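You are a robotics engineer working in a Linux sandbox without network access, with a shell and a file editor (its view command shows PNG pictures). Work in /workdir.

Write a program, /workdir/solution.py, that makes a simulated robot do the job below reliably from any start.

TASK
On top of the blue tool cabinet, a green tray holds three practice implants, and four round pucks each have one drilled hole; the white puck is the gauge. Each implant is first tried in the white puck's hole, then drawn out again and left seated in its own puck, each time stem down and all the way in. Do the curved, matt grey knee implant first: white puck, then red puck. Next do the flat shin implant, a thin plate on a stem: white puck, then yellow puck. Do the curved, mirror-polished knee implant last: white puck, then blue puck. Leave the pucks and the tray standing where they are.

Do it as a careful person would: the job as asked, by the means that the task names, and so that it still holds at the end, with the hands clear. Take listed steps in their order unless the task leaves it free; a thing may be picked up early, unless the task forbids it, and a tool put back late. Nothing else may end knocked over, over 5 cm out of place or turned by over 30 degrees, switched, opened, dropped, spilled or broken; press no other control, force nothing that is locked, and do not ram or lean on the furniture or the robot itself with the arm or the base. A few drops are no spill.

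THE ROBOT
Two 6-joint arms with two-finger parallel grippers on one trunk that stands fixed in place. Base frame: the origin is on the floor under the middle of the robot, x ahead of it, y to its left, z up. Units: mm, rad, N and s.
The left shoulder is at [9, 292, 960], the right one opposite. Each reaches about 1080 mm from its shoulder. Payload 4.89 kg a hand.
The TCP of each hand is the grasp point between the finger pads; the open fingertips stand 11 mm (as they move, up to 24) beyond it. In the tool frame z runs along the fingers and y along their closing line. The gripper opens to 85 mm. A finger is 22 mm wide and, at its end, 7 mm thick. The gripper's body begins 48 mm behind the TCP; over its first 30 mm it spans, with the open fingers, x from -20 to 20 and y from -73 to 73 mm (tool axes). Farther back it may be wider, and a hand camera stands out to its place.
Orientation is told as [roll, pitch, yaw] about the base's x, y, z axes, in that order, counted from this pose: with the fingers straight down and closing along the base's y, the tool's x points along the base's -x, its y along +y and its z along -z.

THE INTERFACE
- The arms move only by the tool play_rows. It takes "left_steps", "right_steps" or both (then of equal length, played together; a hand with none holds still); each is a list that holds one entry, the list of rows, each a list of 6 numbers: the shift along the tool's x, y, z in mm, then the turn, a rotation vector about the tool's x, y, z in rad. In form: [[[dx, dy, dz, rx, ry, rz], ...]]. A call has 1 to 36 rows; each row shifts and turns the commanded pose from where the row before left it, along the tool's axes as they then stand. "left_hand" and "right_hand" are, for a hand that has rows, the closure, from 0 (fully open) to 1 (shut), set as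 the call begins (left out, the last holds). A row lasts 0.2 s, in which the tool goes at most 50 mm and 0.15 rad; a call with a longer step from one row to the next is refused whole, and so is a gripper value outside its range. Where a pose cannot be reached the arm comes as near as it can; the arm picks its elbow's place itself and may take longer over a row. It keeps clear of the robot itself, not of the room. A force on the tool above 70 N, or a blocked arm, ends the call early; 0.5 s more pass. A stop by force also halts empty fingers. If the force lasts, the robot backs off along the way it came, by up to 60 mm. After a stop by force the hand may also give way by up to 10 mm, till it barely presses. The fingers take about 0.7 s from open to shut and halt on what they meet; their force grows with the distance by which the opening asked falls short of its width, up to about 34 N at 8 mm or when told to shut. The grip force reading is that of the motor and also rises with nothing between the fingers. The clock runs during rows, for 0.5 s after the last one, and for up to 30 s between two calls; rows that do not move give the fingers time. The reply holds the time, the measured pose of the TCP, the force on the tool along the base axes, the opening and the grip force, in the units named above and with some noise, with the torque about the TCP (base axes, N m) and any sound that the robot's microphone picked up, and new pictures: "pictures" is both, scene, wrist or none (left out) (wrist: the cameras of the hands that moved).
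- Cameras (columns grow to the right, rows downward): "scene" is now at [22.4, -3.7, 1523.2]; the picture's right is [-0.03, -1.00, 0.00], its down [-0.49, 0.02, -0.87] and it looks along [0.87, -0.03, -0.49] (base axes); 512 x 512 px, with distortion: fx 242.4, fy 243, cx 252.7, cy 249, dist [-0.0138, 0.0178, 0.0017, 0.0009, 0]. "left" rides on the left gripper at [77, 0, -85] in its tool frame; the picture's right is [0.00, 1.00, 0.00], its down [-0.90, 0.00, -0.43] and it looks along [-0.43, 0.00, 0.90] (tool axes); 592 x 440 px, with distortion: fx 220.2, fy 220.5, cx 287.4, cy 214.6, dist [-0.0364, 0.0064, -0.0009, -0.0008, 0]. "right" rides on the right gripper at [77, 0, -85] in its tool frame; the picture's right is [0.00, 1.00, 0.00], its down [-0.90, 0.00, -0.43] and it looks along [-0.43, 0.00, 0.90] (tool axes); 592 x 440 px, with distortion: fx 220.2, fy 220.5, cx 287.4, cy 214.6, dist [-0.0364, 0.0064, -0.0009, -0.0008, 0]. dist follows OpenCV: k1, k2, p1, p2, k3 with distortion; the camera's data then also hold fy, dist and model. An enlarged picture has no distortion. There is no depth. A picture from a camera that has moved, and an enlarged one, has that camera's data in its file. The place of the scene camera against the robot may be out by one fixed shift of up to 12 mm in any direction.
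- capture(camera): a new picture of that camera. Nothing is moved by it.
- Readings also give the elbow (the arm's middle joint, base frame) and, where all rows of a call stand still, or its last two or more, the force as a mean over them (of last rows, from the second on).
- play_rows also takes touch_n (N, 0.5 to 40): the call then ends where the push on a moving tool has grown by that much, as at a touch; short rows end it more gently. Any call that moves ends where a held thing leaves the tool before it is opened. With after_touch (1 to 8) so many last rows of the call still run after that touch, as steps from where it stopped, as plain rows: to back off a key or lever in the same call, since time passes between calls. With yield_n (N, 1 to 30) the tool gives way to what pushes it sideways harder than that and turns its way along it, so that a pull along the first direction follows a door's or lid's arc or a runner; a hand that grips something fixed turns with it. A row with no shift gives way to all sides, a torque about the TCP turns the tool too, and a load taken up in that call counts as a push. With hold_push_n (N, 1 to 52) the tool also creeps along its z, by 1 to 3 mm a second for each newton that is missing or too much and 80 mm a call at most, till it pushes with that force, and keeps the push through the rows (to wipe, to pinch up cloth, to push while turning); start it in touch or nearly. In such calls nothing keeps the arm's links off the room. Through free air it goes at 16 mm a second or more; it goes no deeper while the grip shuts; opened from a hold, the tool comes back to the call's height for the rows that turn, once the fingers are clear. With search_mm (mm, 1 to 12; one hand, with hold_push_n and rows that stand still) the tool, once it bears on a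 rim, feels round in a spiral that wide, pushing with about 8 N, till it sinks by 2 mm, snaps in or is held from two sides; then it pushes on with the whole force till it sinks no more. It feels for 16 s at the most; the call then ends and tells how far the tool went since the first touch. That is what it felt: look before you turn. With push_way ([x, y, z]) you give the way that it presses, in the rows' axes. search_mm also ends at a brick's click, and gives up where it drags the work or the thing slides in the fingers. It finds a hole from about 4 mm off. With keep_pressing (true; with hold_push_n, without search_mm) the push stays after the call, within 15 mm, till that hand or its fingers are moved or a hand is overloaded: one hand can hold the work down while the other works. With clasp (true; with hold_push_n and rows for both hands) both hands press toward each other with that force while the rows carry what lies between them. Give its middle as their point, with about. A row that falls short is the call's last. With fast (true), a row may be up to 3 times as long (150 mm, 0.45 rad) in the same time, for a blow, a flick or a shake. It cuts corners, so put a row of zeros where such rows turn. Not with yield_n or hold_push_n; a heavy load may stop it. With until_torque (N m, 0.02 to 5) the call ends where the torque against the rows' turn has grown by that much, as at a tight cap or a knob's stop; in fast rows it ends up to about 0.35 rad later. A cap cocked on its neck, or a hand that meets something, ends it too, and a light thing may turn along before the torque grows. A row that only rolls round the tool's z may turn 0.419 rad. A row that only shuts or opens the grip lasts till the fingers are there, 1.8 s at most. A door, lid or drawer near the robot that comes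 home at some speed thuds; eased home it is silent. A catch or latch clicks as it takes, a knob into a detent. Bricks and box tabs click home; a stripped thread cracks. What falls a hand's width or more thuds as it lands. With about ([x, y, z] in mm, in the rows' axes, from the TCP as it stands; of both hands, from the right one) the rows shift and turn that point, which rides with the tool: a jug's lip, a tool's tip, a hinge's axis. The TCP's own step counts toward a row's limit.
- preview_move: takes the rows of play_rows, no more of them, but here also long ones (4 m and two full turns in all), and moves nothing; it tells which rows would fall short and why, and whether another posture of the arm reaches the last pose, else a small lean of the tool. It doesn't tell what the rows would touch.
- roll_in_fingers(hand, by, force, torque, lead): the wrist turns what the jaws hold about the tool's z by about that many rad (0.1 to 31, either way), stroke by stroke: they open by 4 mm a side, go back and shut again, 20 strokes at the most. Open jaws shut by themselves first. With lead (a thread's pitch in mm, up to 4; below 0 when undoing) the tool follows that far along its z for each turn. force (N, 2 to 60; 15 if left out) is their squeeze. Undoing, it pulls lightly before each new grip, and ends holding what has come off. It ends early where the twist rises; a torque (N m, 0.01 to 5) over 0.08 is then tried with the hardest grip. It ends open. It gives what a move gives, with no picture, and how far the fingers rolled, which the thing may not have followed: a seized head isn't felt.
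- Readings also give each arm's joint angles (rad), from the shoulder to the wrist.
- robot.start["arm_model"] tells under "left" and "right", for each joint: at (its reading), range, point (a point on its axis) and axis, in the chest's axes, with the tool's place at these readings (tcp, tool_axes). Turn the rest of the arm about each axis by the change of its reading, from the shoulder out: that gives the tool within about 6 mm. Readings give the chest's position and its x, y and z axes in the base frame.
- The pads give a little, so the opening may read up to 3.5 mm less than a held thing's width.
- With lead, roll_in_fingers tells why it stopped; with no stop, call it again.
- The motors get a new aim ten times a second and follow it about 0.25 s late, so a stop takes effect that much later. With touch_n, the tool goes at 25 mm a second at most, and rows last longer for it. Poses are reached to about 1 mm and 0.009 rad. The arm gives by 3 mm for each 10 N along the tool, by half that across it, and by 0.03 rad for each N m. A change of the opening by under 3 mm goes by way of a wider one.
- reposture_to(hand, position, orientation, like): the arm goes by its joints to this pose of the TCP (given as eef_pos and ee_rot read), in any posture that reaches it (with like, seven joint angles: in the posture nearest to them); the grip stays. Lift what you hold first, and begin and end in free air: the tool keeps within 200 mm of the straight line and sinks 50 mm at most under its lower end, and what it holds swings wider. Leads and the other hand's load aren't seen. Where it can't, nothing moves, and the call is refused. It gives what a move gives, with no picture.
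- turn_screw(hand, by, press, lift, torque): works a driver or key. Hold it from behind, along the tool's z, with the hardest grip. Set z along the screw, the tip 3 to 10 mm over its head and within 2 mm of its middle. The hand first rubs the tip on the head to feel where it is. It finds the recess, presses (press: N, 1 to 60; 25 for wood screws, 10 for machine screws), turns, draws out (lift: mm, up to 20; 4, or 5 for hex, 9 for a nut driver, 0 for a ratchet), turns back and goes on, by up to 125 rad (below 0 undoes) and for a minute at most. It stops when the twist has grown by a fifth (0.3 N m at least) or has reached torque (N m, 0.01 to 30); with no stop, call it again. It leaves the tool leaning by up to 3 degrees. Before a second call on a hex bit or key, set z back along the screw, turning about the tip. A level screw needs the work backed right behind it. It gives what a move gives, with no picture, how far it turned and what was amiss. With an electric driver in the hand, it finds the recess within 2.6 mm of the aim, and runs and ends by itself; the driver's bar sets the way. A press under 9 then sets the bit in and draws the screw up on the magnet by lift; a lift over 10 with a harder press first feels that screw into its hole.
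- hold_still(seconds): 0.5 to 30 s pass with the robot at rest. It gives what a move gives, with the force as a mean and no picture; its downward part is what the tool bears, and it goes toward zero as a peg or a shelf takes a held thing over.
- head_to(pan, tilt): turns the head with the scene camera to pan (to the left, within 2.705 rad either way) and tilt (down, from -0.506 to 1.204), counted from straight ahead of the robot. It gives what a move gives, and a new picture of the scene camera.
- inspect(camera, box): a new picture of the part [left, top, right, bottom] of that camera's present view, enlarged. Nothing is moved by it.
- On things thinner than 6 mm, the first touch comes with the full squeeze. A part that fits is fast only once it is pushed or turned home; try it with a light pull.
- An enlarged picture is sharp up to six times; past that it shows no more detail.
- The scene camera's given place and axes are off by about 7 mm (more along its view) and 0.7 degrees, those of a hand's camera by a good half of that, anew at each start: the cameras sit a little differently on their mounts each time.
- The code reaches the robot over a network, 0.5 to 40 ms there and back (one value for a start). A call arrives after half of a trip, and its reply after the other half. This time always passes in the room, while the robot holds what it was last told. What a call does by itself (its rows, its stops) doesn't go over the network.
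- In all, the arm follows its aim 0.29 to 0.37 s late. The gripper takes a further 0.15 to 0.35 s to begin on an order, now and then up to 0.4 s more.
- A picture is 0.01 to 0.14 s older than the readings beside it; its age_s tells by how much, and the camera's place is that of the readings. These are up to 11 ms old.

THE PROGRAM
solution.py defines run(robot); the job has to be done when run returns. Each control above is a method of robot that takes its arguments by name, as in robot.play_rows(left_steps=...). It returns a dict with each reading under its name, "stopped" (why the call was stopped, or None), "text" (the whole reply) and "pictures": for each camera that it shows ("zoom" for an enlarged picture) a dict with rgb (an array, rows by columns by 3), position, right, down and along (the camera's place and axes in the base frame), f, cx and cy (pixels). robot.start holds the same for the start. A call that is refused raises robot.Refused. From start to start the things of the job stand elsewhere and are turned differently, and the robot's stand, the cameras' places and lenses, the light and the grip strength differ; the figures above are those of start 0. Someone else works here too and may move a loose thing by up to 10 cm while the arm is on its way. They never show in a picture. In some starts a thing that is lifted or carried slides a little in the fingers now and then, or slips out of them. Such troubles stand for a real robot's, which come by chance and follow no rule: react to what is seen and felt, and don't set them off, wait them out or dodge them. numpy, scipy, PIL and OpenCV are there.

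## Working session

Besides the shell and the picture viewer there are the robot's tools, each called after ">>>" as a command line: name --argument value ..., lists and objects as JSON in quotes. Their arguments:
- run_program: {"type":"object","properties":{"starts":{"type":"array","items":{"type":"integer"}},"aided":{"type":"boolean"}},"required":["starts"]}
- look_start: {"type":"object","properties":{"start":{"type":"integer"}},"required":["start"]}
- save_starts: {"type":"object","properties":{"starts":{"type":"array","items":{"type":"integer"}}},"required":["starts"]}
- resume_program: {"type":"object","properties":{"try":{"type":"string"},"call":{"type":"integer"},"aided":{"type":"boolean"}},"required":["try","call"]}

Start 0 reads:
time: 0.0
left_eef_pos: [353.3, 160.5, 1280.8]
left_ee_rot: [0.0, -0.002, 0.0]
left_ft_force: [0.7, -0.5, 0.0]
left_moment: [0.01, 0.01, -0.03]
left_gripper_width: 85.3
left_finger_force: 0.0
left_joint angles: [0.375, -0.225, 0.0, 1.408, 1.183, 1.571, 0.375]
left_elbow: [-31.8, 448.5, 1373.5]
right_eef_pos: [438.5, -181.6, 1230.7]
right_ee_rot: [0.0, -0.002, 0.0]
right_ft_force: [0.3, 0.2, 0.4]
right_moment: [0.01, 0.01, 0.0]
right_gripper_width: 85.2
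right_finger_force: 0.0
right_joint angles: [0.258, -0.129, 0.0, 1.466, 1.339, 1.571, 0.258]
right_elbow: [4.3, -427.4, 1379.5]
chest position: [-0.1, -0.2, 960.0]
chest axes: [[1.0, 0.0, 0.0], [0.0, 1.0, 0.0], [0.0, 0.0, 1.0]]
head pan, tilt: [-0.035, 0.508]
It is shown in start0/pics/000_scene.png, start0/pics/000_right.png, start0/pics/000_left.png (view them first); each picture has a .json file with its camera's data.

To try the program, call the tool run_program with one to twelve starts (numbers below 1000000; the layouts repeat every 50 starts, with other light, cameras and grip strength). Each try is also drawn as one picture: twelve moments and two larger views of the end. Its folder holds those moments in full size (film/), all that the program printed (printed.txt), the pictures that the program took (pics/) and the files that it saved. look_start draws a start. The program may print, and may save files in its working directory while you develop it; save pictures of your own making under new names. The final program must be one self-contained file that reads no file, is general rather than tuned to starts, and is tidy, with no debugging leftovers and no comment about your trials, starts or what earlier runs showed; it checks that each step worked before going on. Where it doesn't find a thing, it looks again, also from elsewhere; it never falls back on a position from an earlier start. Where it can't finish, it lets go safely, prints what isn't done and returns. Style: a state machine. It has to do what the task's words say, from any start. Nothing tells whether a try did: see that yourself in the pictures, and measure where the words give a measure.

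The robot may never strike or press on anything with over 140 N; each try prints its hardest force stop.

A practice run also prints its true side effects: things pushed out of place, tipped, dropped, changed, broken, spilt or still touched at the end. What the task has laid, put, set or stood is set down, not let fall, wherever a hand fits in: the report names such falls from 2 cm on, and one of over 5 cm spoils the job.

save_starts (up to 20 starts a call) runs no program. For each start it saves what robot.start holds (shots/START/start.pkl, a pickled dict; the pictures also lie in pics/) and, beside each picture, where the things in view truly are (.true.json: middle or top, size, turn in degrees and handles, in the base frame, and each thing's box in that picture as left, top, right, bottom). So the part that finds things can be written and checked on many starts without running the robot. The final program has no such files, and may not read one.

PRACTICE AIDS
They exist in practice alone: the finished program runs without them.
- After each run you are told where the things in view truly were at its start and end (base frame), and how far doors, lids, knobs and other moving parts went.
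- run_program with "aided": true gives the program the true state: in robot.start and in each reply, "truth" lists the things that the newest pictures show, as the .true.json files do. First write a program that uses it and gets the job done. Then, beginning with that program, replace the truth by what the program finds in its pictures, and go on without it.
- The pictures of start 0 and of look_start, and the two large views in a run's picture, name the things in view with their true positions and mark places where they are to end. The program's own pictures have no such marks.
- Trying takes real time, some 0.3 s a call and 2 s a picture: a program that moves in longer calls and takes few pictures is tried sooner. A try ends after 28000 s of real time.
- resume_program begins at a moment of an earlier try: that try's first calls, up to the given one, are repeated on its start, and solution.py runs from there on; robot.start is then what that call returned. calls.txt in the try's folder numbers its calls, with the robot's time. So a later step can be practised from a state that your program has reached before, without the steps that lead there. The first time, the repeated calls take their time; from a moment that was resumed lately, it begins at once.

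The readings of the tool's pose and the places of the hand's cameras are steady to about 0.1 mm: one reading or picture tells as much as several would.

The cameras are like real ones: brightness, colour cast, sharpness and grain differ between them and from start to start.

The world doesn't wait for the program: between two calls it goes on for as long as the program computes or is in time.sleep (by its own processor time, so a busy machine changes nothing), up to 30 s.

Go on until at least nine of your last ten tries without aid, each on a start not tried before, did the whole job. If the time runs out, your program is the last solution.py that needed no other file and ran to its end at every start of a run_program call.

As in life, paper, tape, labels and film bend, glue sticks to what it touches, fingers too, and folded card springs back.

```bash
cd /workdir; ls -laR . | head -60; nproc; free -g; python3 -c "import cv2, scipy, numpy; print(cv2.__version__, scipy.__version__, numpy.__version__)"; python3 --version; pip list 2>/dev/null
```

```text
.:
total 16
drwxr-xr-x  4 agent agent 4096 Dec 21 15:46 .
drwxr-xr-x 22 root  root  4096 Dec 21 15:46 ..
drwxr-xr-x  2 agent agent 4096 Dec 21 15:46 pics
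drwxr-xr-x  3 agent agent 4096 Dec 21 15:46 start0

./pics:
total 8
drwxr-xr-x 2 agent agent 4096 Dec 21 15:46 .
drwxr-xr-x 4 agent agent 4096 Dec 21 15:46 ..

./start0:
total 12
drwxr-xr-x 3 agent agent 4096 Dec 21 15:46 .
drwxr-xr-x 4 agent agent 4096 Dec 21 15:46 ..
drwxr-xr-x 2 agent agent 4096 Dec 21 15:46 pics

./start0/pics:
total 924
drwxr-xr-x 2 agent agent   4096 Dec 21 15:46 .
drwxr-xr-x 3 agent agent   4096 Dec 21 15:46 ..
-rw-r--r-- 1 agent agent    273 Jan  1  1970 000_left.json
-rw-r--r-- 1 agent agent 285461 Jan  1  1970 000_left.png
-rw-r--r-- 1 agent agent    275 Jan  1  1970 000_right.json
-rw-r--r-- 1 agent agent 310166 Jan  1  1970 000_right.png
-rw-r--r-- 1 agent agent    270 Jan  1  1970 000_scene.json
-rw-r--r-- 1 agent agent 326191 Jan  1  1970 000_scene.png
2
               total        used        free      shared  buff/cache   available
Mem:               3           0           3           0           0           3
Swap:              0           0           0
4.12.0 1.16.1 2.3.5
Python 3.13.15
```

View /workdir/start0/pics/000_scene.png

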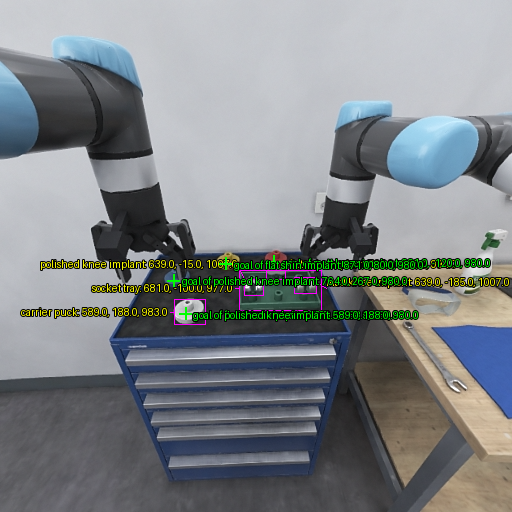

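View /workdir/start0/pics/000_right.png

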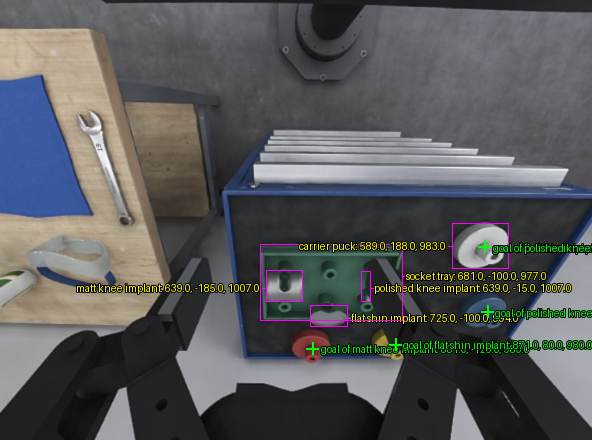

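View /workdir/start0/pics/000_left.png

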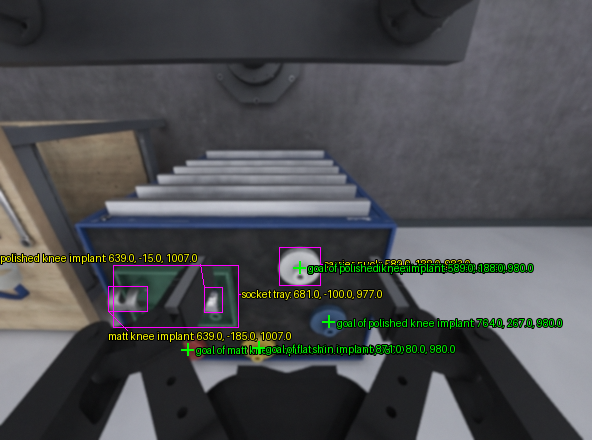

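>>> save_starts --starts '[0,1,2,3,4,5,6,7,8,9,10,11,12,13,14,15,16,17,18,19]'

```text
shots/0: start.pkl, pics/000_scene.true.json, pics/000_right.true.json, pics/000_left.true.json
shots/1: start.pkl, pics/000_scene.true.json, pics/000_right.true.json, pics/000_left.true.json
shots/2: start.pkl, pics/000_scene.true.json, pics/000_right.true.json, pics/000_left.true.json
shots/3: start.pkl, pics/000_scene.true.json, pics/000_right.true.json, pics/000_left.true.json
shots/4: start.pkl, pics/000_scene.true.json, pics/000_right.true.json, pics/000_left.true.json
shots/5: start.pkl, pics/000_scene.true.json, pics/000_right.true.json, pics/000_left.true.json
shots/6: start.pkl, pics/000_scene.true.json, pics/000_right.true.json, pics/000_left.true.json
shots/7: start.pkl, pics/000_scene.true.json, pics/000_right.true.json, pics/000_left.true.json
shots/8: start.pkl, pics/000_scene.true.json, pics/000_right.true.json, pics/000_left.true.json
shots/9: start.pkl, pics/000_scene.true.json, pics/000_right.true.json, pics/000_left.true.json
shots/10: start.pkl, pics/000_scene.true.json, pics/000_right.true.json, pics/000_left.true.json
shots/11: start.pkl, pics/000_scene.true.json, pics/000_right.true.json, pics/000_left.true.json
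shots/12: start.pkl, pics/000_scene.true.json, pics/000_right.true.json, pics/000_left.true.json
shots/13: start.pkl, pics/000_scene.true.json, pics/000_right.true.json, pics/000_left.true.json
shots/14: start.pkl, pics/000_scene.true.json, pics/000_right.true.json, pics/000_left.true.json
shots/15: start.pkl, pics/000_scene.true.json, pics/000_right.true.json, pics/000_left.true.json
shots/16: start.pkl, pics/000_scene.true.json, pics/000_right.true.json, pics/000_left.true.json
shots/17: start.pkl, pics/000_scene.true.json, pics/000_right.true.json, pics/000_left.true.json
shots/18: start.pkl, pics/000_scene.true.json, pics/000_right.true.json, pics/000_left.true.json
shots/19: start.pkl, pics/000_scene.true.json, pics/000_right.true.json, pics/000_left.true.json
```

```bash
cd /workdir; cat start0/pics/*.json; ls -R shots | head -40
```

```text
{"position": [276.1, 159.9, 1365.3], "right": [0.0009, 1.0, -0.0018], "down": [0.9021, -0.0001, 0.4314], "along": [0.4314, -0.002, -0.9021], "f": 220.2, "cx": 287.4, "cy": 214.6, "fy": 220.5, "dist": [-0.0364, 0.0064, -0.0009, -0.0008, 0], "model": "radial", "age_s": 0.03}{"position": [361.0, -181.6, 1315.3], "right": [0.001, 1.0, -0.0007], "down": [0.9019, -0.0007, 0.4321], "along": [0.4321, -0.0011, -0.9019], "f": 220.2, "cx": 287.4, "cy": 214.6, "fy": 220.5, "dist": [-0.0364, 0.0064, -0.0009, -0.0008, 0], "model": "radial", "age_s": 0.033}{"position": [22.4, -3.7, 1523.2], "right": [-0.0344, -0.9994, 0.0], "down": [-0.4865, 0.0167, -0.8735], "along": [0.873, -0.03, -0.4868], "f": 242.4, "cx": 252.7, "cy": 249.0, "fy": 243.0, "dist": [-0.0138, 0.0178, 0.0017, 0.0009, 0], "model": "radial", "age_s": 0.042}shots:
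0
1
10
11
12
13
14
15
16
17
18
19
2
3
4
5
6
7
8
9

shots/0:
pics
start.pkl

shots/0/pics:
000_left.json
000_left.png
000_left.true.json
000_right.json
000_right.png
000_right.true.json
000_scene.json
000_scene.png
000_scene.true.json

shots/1:
pics
start.pkl
```

```bash
cd /workdir; for f in shots/0/pics/*.true.json; do echo $f; cat $f; echo; done; python3 -c "
import pickle
d=pickle.load(open('shots/0/start.pkl','rb'))
for k,v in d.items():
    if k=='pictures':
        for c,p in v.items():
            print(c,{kk:(vv if kk!='rgb' else vv.shape) for kk,vv in p.items()})
    else: print(repr(k),v)
"
```

```text
shots/0/pics/000_left.true.json
{"time_s": 0.0, "things": [{"name": "matt knee implant", "centre": [639.0, -185.0, 1007.0], "size": [60.0, 57.0, 78.0], "yaw": 90.0, "tilt": 0, "foot_top_z": [968.0, 1046.0], "box": [108, 286, 147, 311]}, {"name": "white puck socket", "top": [589.0, 188.0, 980.0], "size": [14.0, 14.0], "yaw": -174.0}, {"name": "red puck socket", "top": [881.0, -120.0, 980.0], "size": [14.0, 14.0], "yaw": 90.0}, {"name": "flat shin implant", "centre": [725.0, -100.0, 994.0], "size": [70.0, 43.0, 52.0], "yaw": 90.0, "tilt": 0, "foot_top_z": [968.0, 1020.0]}, {"name": "yellow puck socket", "top": [871.0, 80.0, 980.0], "size": [14.0, 14.0], "yaw": 90.0}, {"name": "polished knee implant", "centre": [639.0, -15.0, 1007.0], "size": [60.0, 57.0, 78.0], "yaw": 90.0, "tilt": 0, "foot_top_z": [968.0, 1046.0], "box": [204, 287, 222, 312]}, {"name": "blue puck socket", "top": [764.0, 267.0, 980.0], "size": [14.0, 14.0], "yaw": -153.0}, {"name": "socket tray", "centre": [681.0, -100.0, 977.0], "size": [260.0, 175.0, 34.0], "yaw": 90.0, "tilt": 0, "foot_top_z": [960.0, 994.0], "box": [113, 265, 238, 327]}, {"name": "carrier puck", "centre": [589.0, 188.0, 983.0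], "size": [92.0, 92.0, 46.0], "yaw": -174.0, "tilt": 0, "foot_top_z": [960.0, 1006.0], "box": [279, 247, 320, 285]}]}
shots/0/pics/000_right.true.json
{"time_s": 0.0, "things": [{"name": "matt knee implant", "centre": [639.0, -185.0, 1007.0], "size": [60.0, 57.0, 78.0], "yaw": 90.0, "tilt": 0, "foot_top_z": [968.0, 1046.0], "box": [266, 270, 302, 301]}, {"name": "white puck socket", "top": [589.0, 188.0, 980.0], "size": [14.0, 14.0], "yaw": -174.0}, {"name": "red puck socket", "top": [881.0, -120.0, 980.0], "size": [14.0, 14.0], "yaw": 90.0}, {"name": "flat shin implant", "centre": [725.0, -100.0, 994.0], "size": [70.0, 43.0, 52.0], "yaw": 90.0, "tilt": 0, "foot_top_z": [968.0, 1020.0], "box": [310, 305, 347, 326]}, {"name": "yellow puck socket", "top": [871.0, 80.0, 980.0], "size": [14.0, 14.0], "yaw": 90.0}, {"name": "polished knee implant", "centre": [639.0, -15.0, 1007.0], "size": [60.0, 57.0, 78.0], "yaw": 90.0, "tilt": 0, "foot_top_z": [968.0, 1046.0], "box": [361, 271, 370, 301]}, {"name": "blue puck socket", "top": [764.0, 267.0, 980.0], "size": [14.0, 14.0], "yaw": -153.0}, {"name": "socket tray", "centre": [681.0, -100.0, 977.0], "size": [260.0, 175.0, 34.0], "yaw": 90.0, "tilt": 0, "foot_top_z": [960.0, 994.0], "box": [260, 244, 402, 320]}, {"name": "carrier puck", "centre": [589.0, 188.0, 983.0], "size": [92.0, 92.0, 46.0], "yaw": -174.0, "tilt": 0, "foot_top_z": [960.0, 1006.0], "box": [452, 223, 508, 268]}]}
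shots/0/pics/000_scene.true.json
{"time_s": 0.0, "things": [{"name": "matt knee implant", "centre": [639.0, -185.0, 1007.0], "size": [60.0, 57.0, 78.0], "yaw": 90.0, "tilt": 0, "foot_top_z": [968.0, 1046.0], "box": [294, 277, 316, 293]}, {"name": "white puck socket", "top": [589.0, 188.0, 980.0], "size": [14.0, 14.0], "yaw": -174.0}, {"name": "red puck socket", "top": [881.0, -120.0, 980.0], "size": [14.0, 14.0], "yaw": 90.0}, {"name": "flat shin implant", "centre": [725.0, -100.0, 994.0], "size": [70.0, 43.0, 52.0], "yaw": 90.0, "tilt": 0, "foot_top_z": [968.0, 1020.0], "box": [266, 267, 285, 279]}, {"name": "yellow puck socket", "top": [871.0, 80.0, 980.0], "size": [14.0, 14.0], "yaw": 90.0}, {"name": "polished knee implant", "centre": [639.0, -15.0, 1007.0], "size": [60.0, 57.0, 78.0], "yaw": 90.0, "tilt": 0, "foot_top_z": [968.0, 1046.0], "box": [244, 279, 263, 295]}, {"name": "blue puck socket", "top": [764.0, 267.0, 980.0], "size": [14.0, 14.0], "yaw": -153.0}, {"name": "socket tray", "centre": [681.0, -100.0, 977.0], "size": [260.0, 175.0, 34.0], "yaw": 90.0, "tilt": 0, "foot_top_z": [960.0, 994.0], "box": [239, 270, 321, 310]}, {"name": "carrier puck", "centre": [589.0, 188.0, 983.0], "size": [92.0, 92.0, 46.0], "yaw": -174.0, "tilt": 0, "foot_top_z": [960.0, 1006.0], "box": [174, 299, 205, 324]}]}
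'stopped' None
'text' time: 0.0
left_eef_pos: [353.3, 160.5, 1280.8]
left_ee_rot: [0.0, -0.002, 0.0]
left_ft_force: [0.7, -0.5, 0.0]
left_moment: [0.01, 0.01, -0.03]
left_gripper_width: 85.3
left_finger_force: 0.0
left_joint angles: [0.375, -0.225, 0.0, 1.408, 1.183, 1.571, 0.375]
left_elbow: [-31.8, 448.5, 1373.5]
right_eef_pos: [438.5, -181.6, 1230.7]
right_ee_rot: [0.0, -0.002, 0.0]
right_ft_force: [0.3, 0.2, 0.4]
right_moment: [0.01, 0.01, 0.0]
right_gripper_width: 85.2
right_finger_force: 0.0
right_joint angles: [0.258, -0.129, 0.0, 1.466, 1.339, 1.571, 0.258]
right_elbow: [4.3, -427.4, 1379.5]
chest position: [-0.1, -0.2, 960.0]
chest axes: [[1.0, 0.0, 0.0], [0.0, 1.0, 0.0], [0.0, 0.0, 1.0]]
head pan, tilt: [-0.035, 0.508]
'time' 0.0
'left_eef_pos' [353.3, 160.5, 1280.8]
'left_ee_rot' [0.0, -0.002, 0.0]
'left_ft_force' [0.7, -0.5, 0.0]
'left_moment' [0.01, 0.01, -0.03]
'left_gripper_width' 85.3
'left_finger_force' 0.0
'left_joint angles' [0.375, -0.225, 0.0, 1.408, 1.183, 1.571, 0.375]
'left_elbow' [-31.8, 448.5, 1373.5]
'right_eef_pos' [438.5, -181.6, 1230.7]
'right_ee_rot' [0.0, -0.002, 0.0]
'right_ft_force' [0.3, 0.2, 0.4]
'right_moment' [0.01, 0.01, 0.0]
'right_gripper_width' 85.2
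'right_finger_force' 0.0
'right_joint angles' [0.258, -0.129, 0.0, 1.466, 1.339, 1.571, 0.258]
'right_elbow' [4.3, -427.4, 1379.5]
'chest position' [-0.1, -0.2, 960.0]
'chest axes' [[1.0, 0.0, 0.0], [0.0, 1.0, 0.0], [0.0, 0.0, 1.0]]
'head pan, tilt' [-0.035, 0.508]
scene {'position': array([  22.4,   -3.7, 1523.2]), 'right': array([-0.0344, -0.9994,  0.    ]), 'down': array([-0.4865,  0.0167, -0.8735]), 'along': array([ 0.873 , -0.03  , -0.4868]), 'f': 242.4, 'cx': 252.7, 'cy': 249.0, 'fy': 243.0, 'dist': array([-0.0138,  0.0178,  0.0017,  0.0009,  0.    ]), 'model': 'radial', 'age_s': 0.042, 'rgb': (512, 512, 3)}
right {'position': array([ 361. , -181.6, 1315.3]), 'right': array([ 1.e-03,  1.e+00, -7.e-04]), 'down': array([ 9.019e-01, -7.000e-04,  4.321e-01]), 'along': array([ 0.4321, -0.0011, -0.9019]), 'f': 220.2, 'cx': 287.4, 'cy': 214.6, 'fy': 220.5, 'dist': array([-0.0364,  0.0064, -0.0009, -0.0008,  0.    ]), 'model': 'radial', 'age_s': 0.033, 'rgb': (440, 592, 3)}
left {'position': array([ 276.1,  159.9, 1365.3]), 'right': array([ 9.0e-04,  1.0e+00, -1.8e-03]), 'down': array([ 9.021e-01, -1.000e-04,  4.314e-01]), 'along': array([ 0.4314, -0.002 , -0.9021]), 'f': 220.2, 'cx': 287.4, 'cy': 214.6, 'fy': 220.5, 'dist': array([-0.0364,  0.0064, -0.0009, -0.0008,  0.    ]), 'model': 'radial', 'age_s': 0.03, 'rgb': (440, 592, 3)}
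'arm_model' {'left': {'at': [0.3749, -0.22567, 0.0, 1.40831, 1.18386, 1.57062, 0.3749], 'range': [[-2.96706, 2.96706], [-1.65806, 1.95477], [0.0, 0.0], [0.03491, 2.86234], [-1.15192, 4.76475], [-2.96706, 2.96706], [-3.05433, 3.05433]], 'point': [[60.0, 420.0, 0.0], [9.5, 291.6, 0.0], [9.5, 291.6, 0.0], [-31.1, 448.3, 414.2], [306.6, 315.5, 562.6], [260.0, 197.3, 562.6], [353.2, 160.6, 462.7]], 'axis': [[0.0, 0.0, -1.0], [0.3662, 0.9305, 0.0], [0.0, 0.0, 0.0], [0.3662, 0.9305, 0.0], [-0.3662, -0.9305, 0.0], [0.9305, -0.3662, 0.0012], [-0.0011, 0.0006, 1.0]], 'slides': [False, False, False, False, False, False, False], 'tcp': [353.4, 160.5, 320.7], 'tool_axes': [[-1.0, 0.0, -0.0011], [0.0, 1.0, -0.0006], [0.0011, -0.0006, -1.0]]}, 'right': {'at': [0.25813, -0.12985, 0.0, 1.46608, 1.33814, 1.57097, 0.25796], 'range': [[-2.96706, 2.96706], [-1.65806, 1.95477], [0.0, 0.0], [0.03491, 2.86234], [-1.15192, 4.76475], [-2.96706, 2.96706], [-3.05433, 3.05433]], 'point': [[60.0, -420.0, 0.0], [24.8, -286.6, 0.0], [24.8, -286.6, 0.0], [5.0, -427.3, 421.4], [373.6, -330.0, 512.5], [341.2, -207.2, 512.5], [438.1, -181.6, 412.7]], 'axis': [[0.0, 0.0, 1.0], [-0.2553, 0.9669, 0.0], [0.0, 0.0, 0.0], [-0.2553, 0.9669, 0.0], [0.2553, -0.9669, 0.0], [-0.9669, -0.2553, -0.0019], [0.0019, 0.0002, -1.0]], 'slides': [False, False, False, False, False, False, False], 'tcp': [438.4, -181.6, 270.7], 'tool_axes': [[-1.0, -0.0002, -0.0019], [-0.0002, 1.0, 0.0002], [0.0019, 0.0002, -1.0]]}}
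```

>>> save_starts --starts '[20,21,22,23,24,25,26,27,28,29]'

```text
shots/20: start.pkl, pics/000_scene.true.json, pics/000_right.true.json, pics/000_left.true.json
shots/21: start.pkl, pics/000_scene.true.json, pics/000_right.true.json, pics/000_left.true.json
shots/22: start.pkl, pics/000_scene.true.json, pics/000_right.true.json, pics/000_left.true.json
shots/23: start.pkl, pics/000_scene.true.json, pics/000_right.true.json, pics/000_left.true.json
shots/24: start.pkl, pics/000_scene.true.json, pics/000_right.true.json, pics/000_left.true.json
shots/25: start.pkl, pics/000_scene.true.json, pics/000_right.true.json, pics/000_left.true.json
shots/26: start.pkl, pics/000_scene.true.json, pics/000_right.true.json, pics/000_left.true.json
shots/27: start.pkl, pics/000_scene.true.json, pics/000_right.true.json, pics/000_left.true.json
shots/28: start.pkl, pics/000_scene.true.json, pics/000_right.true.json, pics/000_left.true.json
shots/29: start.pkl, pics/000_scene.true.json, pics/000_right.true.json, pics/000_left.true.json
```

```bash
cd /workdir; cat > tab.py <<'E'
import json,pickle,sys
for s in range(30):
    T={}
    for c in ['scene','left','right']:
        for t in json.load(open(f'shots/{s}/pics/000_{c}.true.json'))['things']:
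            T[t['name']]=t
    d=pickle.load(open(f'shots/{s}/start.pkl','rb'))
    print(s, d['left_eef_pos'], d['right_eef_pos'], d['chest position'], d['head pan, tilt'])
    for n,t in T.items():
        print('    ',n,t.get('centre',t.get('top')),t['size'],t['yaw'])
E
python3 tab.py | head -330
```

```text
0 [353.3, 160.5, 1280.8] [438.5, -181.6, 1230.7] [-0.1, -0.2, 960.0] [-0.035, 0.508]
     matt knee implant [639.0, -185.0, 1007.0] [60.0, 57.0, 78.0] 90.0
     white puck socket [589.0, 188.0, 980.0] [14.0, 14.0] -174.0
     red puck socket [881.0, -120.0, 980.0] [14.0, 14.0] 90.0
     flat shin implant [725.0, -100.0, 994.0] [70.0, 43.0, 52.0] 90.0
     yellow puck socket [871.0, 80.0, 980.0] [14.0, 14.0] 90.0
     polished knee implant [639.0, -15.0, 1007.0] [60.0, 57.0, 78.0] 90.0
     blue puck socket [764.0, 267.0, 980.0] [14.0, 14.0] -153.0
     socket tray [681.0, -100.0, 977.0] [260.0, 175.0, 34.0] 90.0
     carrier puck [589.0, 188.0, 983.0] [92.0, 92.0, 46.0] -174.0
1 [381.3, 71.4, 1220.8] [487.3, -276.9, 1208.1] [-0.1, 0.1, 960.2] [-0.208, 0.539]
     matt knee implant [593.0, -285.0, 1007.0] [60.0, 57.0, 78.0] 90.0
     white puck socket [533.0, 46.0, 980.0] [14.0, 14.0] -146.0
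     red puck socket [808.0, -251.0, 980.0] [14.0, 14.0] -151.0
     flat shin implant [679.0, -200.0, 994.0] [70.0, 43.0, 52.0] 90.0
     yellow puck socket [823.0, -70.0, 980.0] [14.0, 14.0] -7.0
     polished knee implant [593.0, -115.0, 1007.0] [60.0, 57.0, 78.0] 90.0
     blue puck socket [747.0, 118.0, 980.0] [14.0, 14.0] 29.0
     socket tray [635.0, -200.0, 977.0] [260.0, 175.0, 34.0] 90.0
     carrier puck [747.0, 118.0, 983.0] [92.0, 92.0, 46.0] 29.0Traceback (most recent call last):
  File "/workdir/tab.py", line 10, in <module>
    print('    ',n,t.get('centre',t.get('top')),t['size'],t['yaw'])
                                                ~^^^^^^^^
KeyError: 'size'
```

```bash
cd /workdir; python3 -c "
from PIL import Image
W=Image.new('RGB',(512*4,512*3))
for i in range(12):
    W.paste(Image.open(f'shots/{i}/pics/000_scene.png'),((i%4)*512,(i//4)*512))
W.save('pics/m0.png')
"
```

```text
(no output)
```

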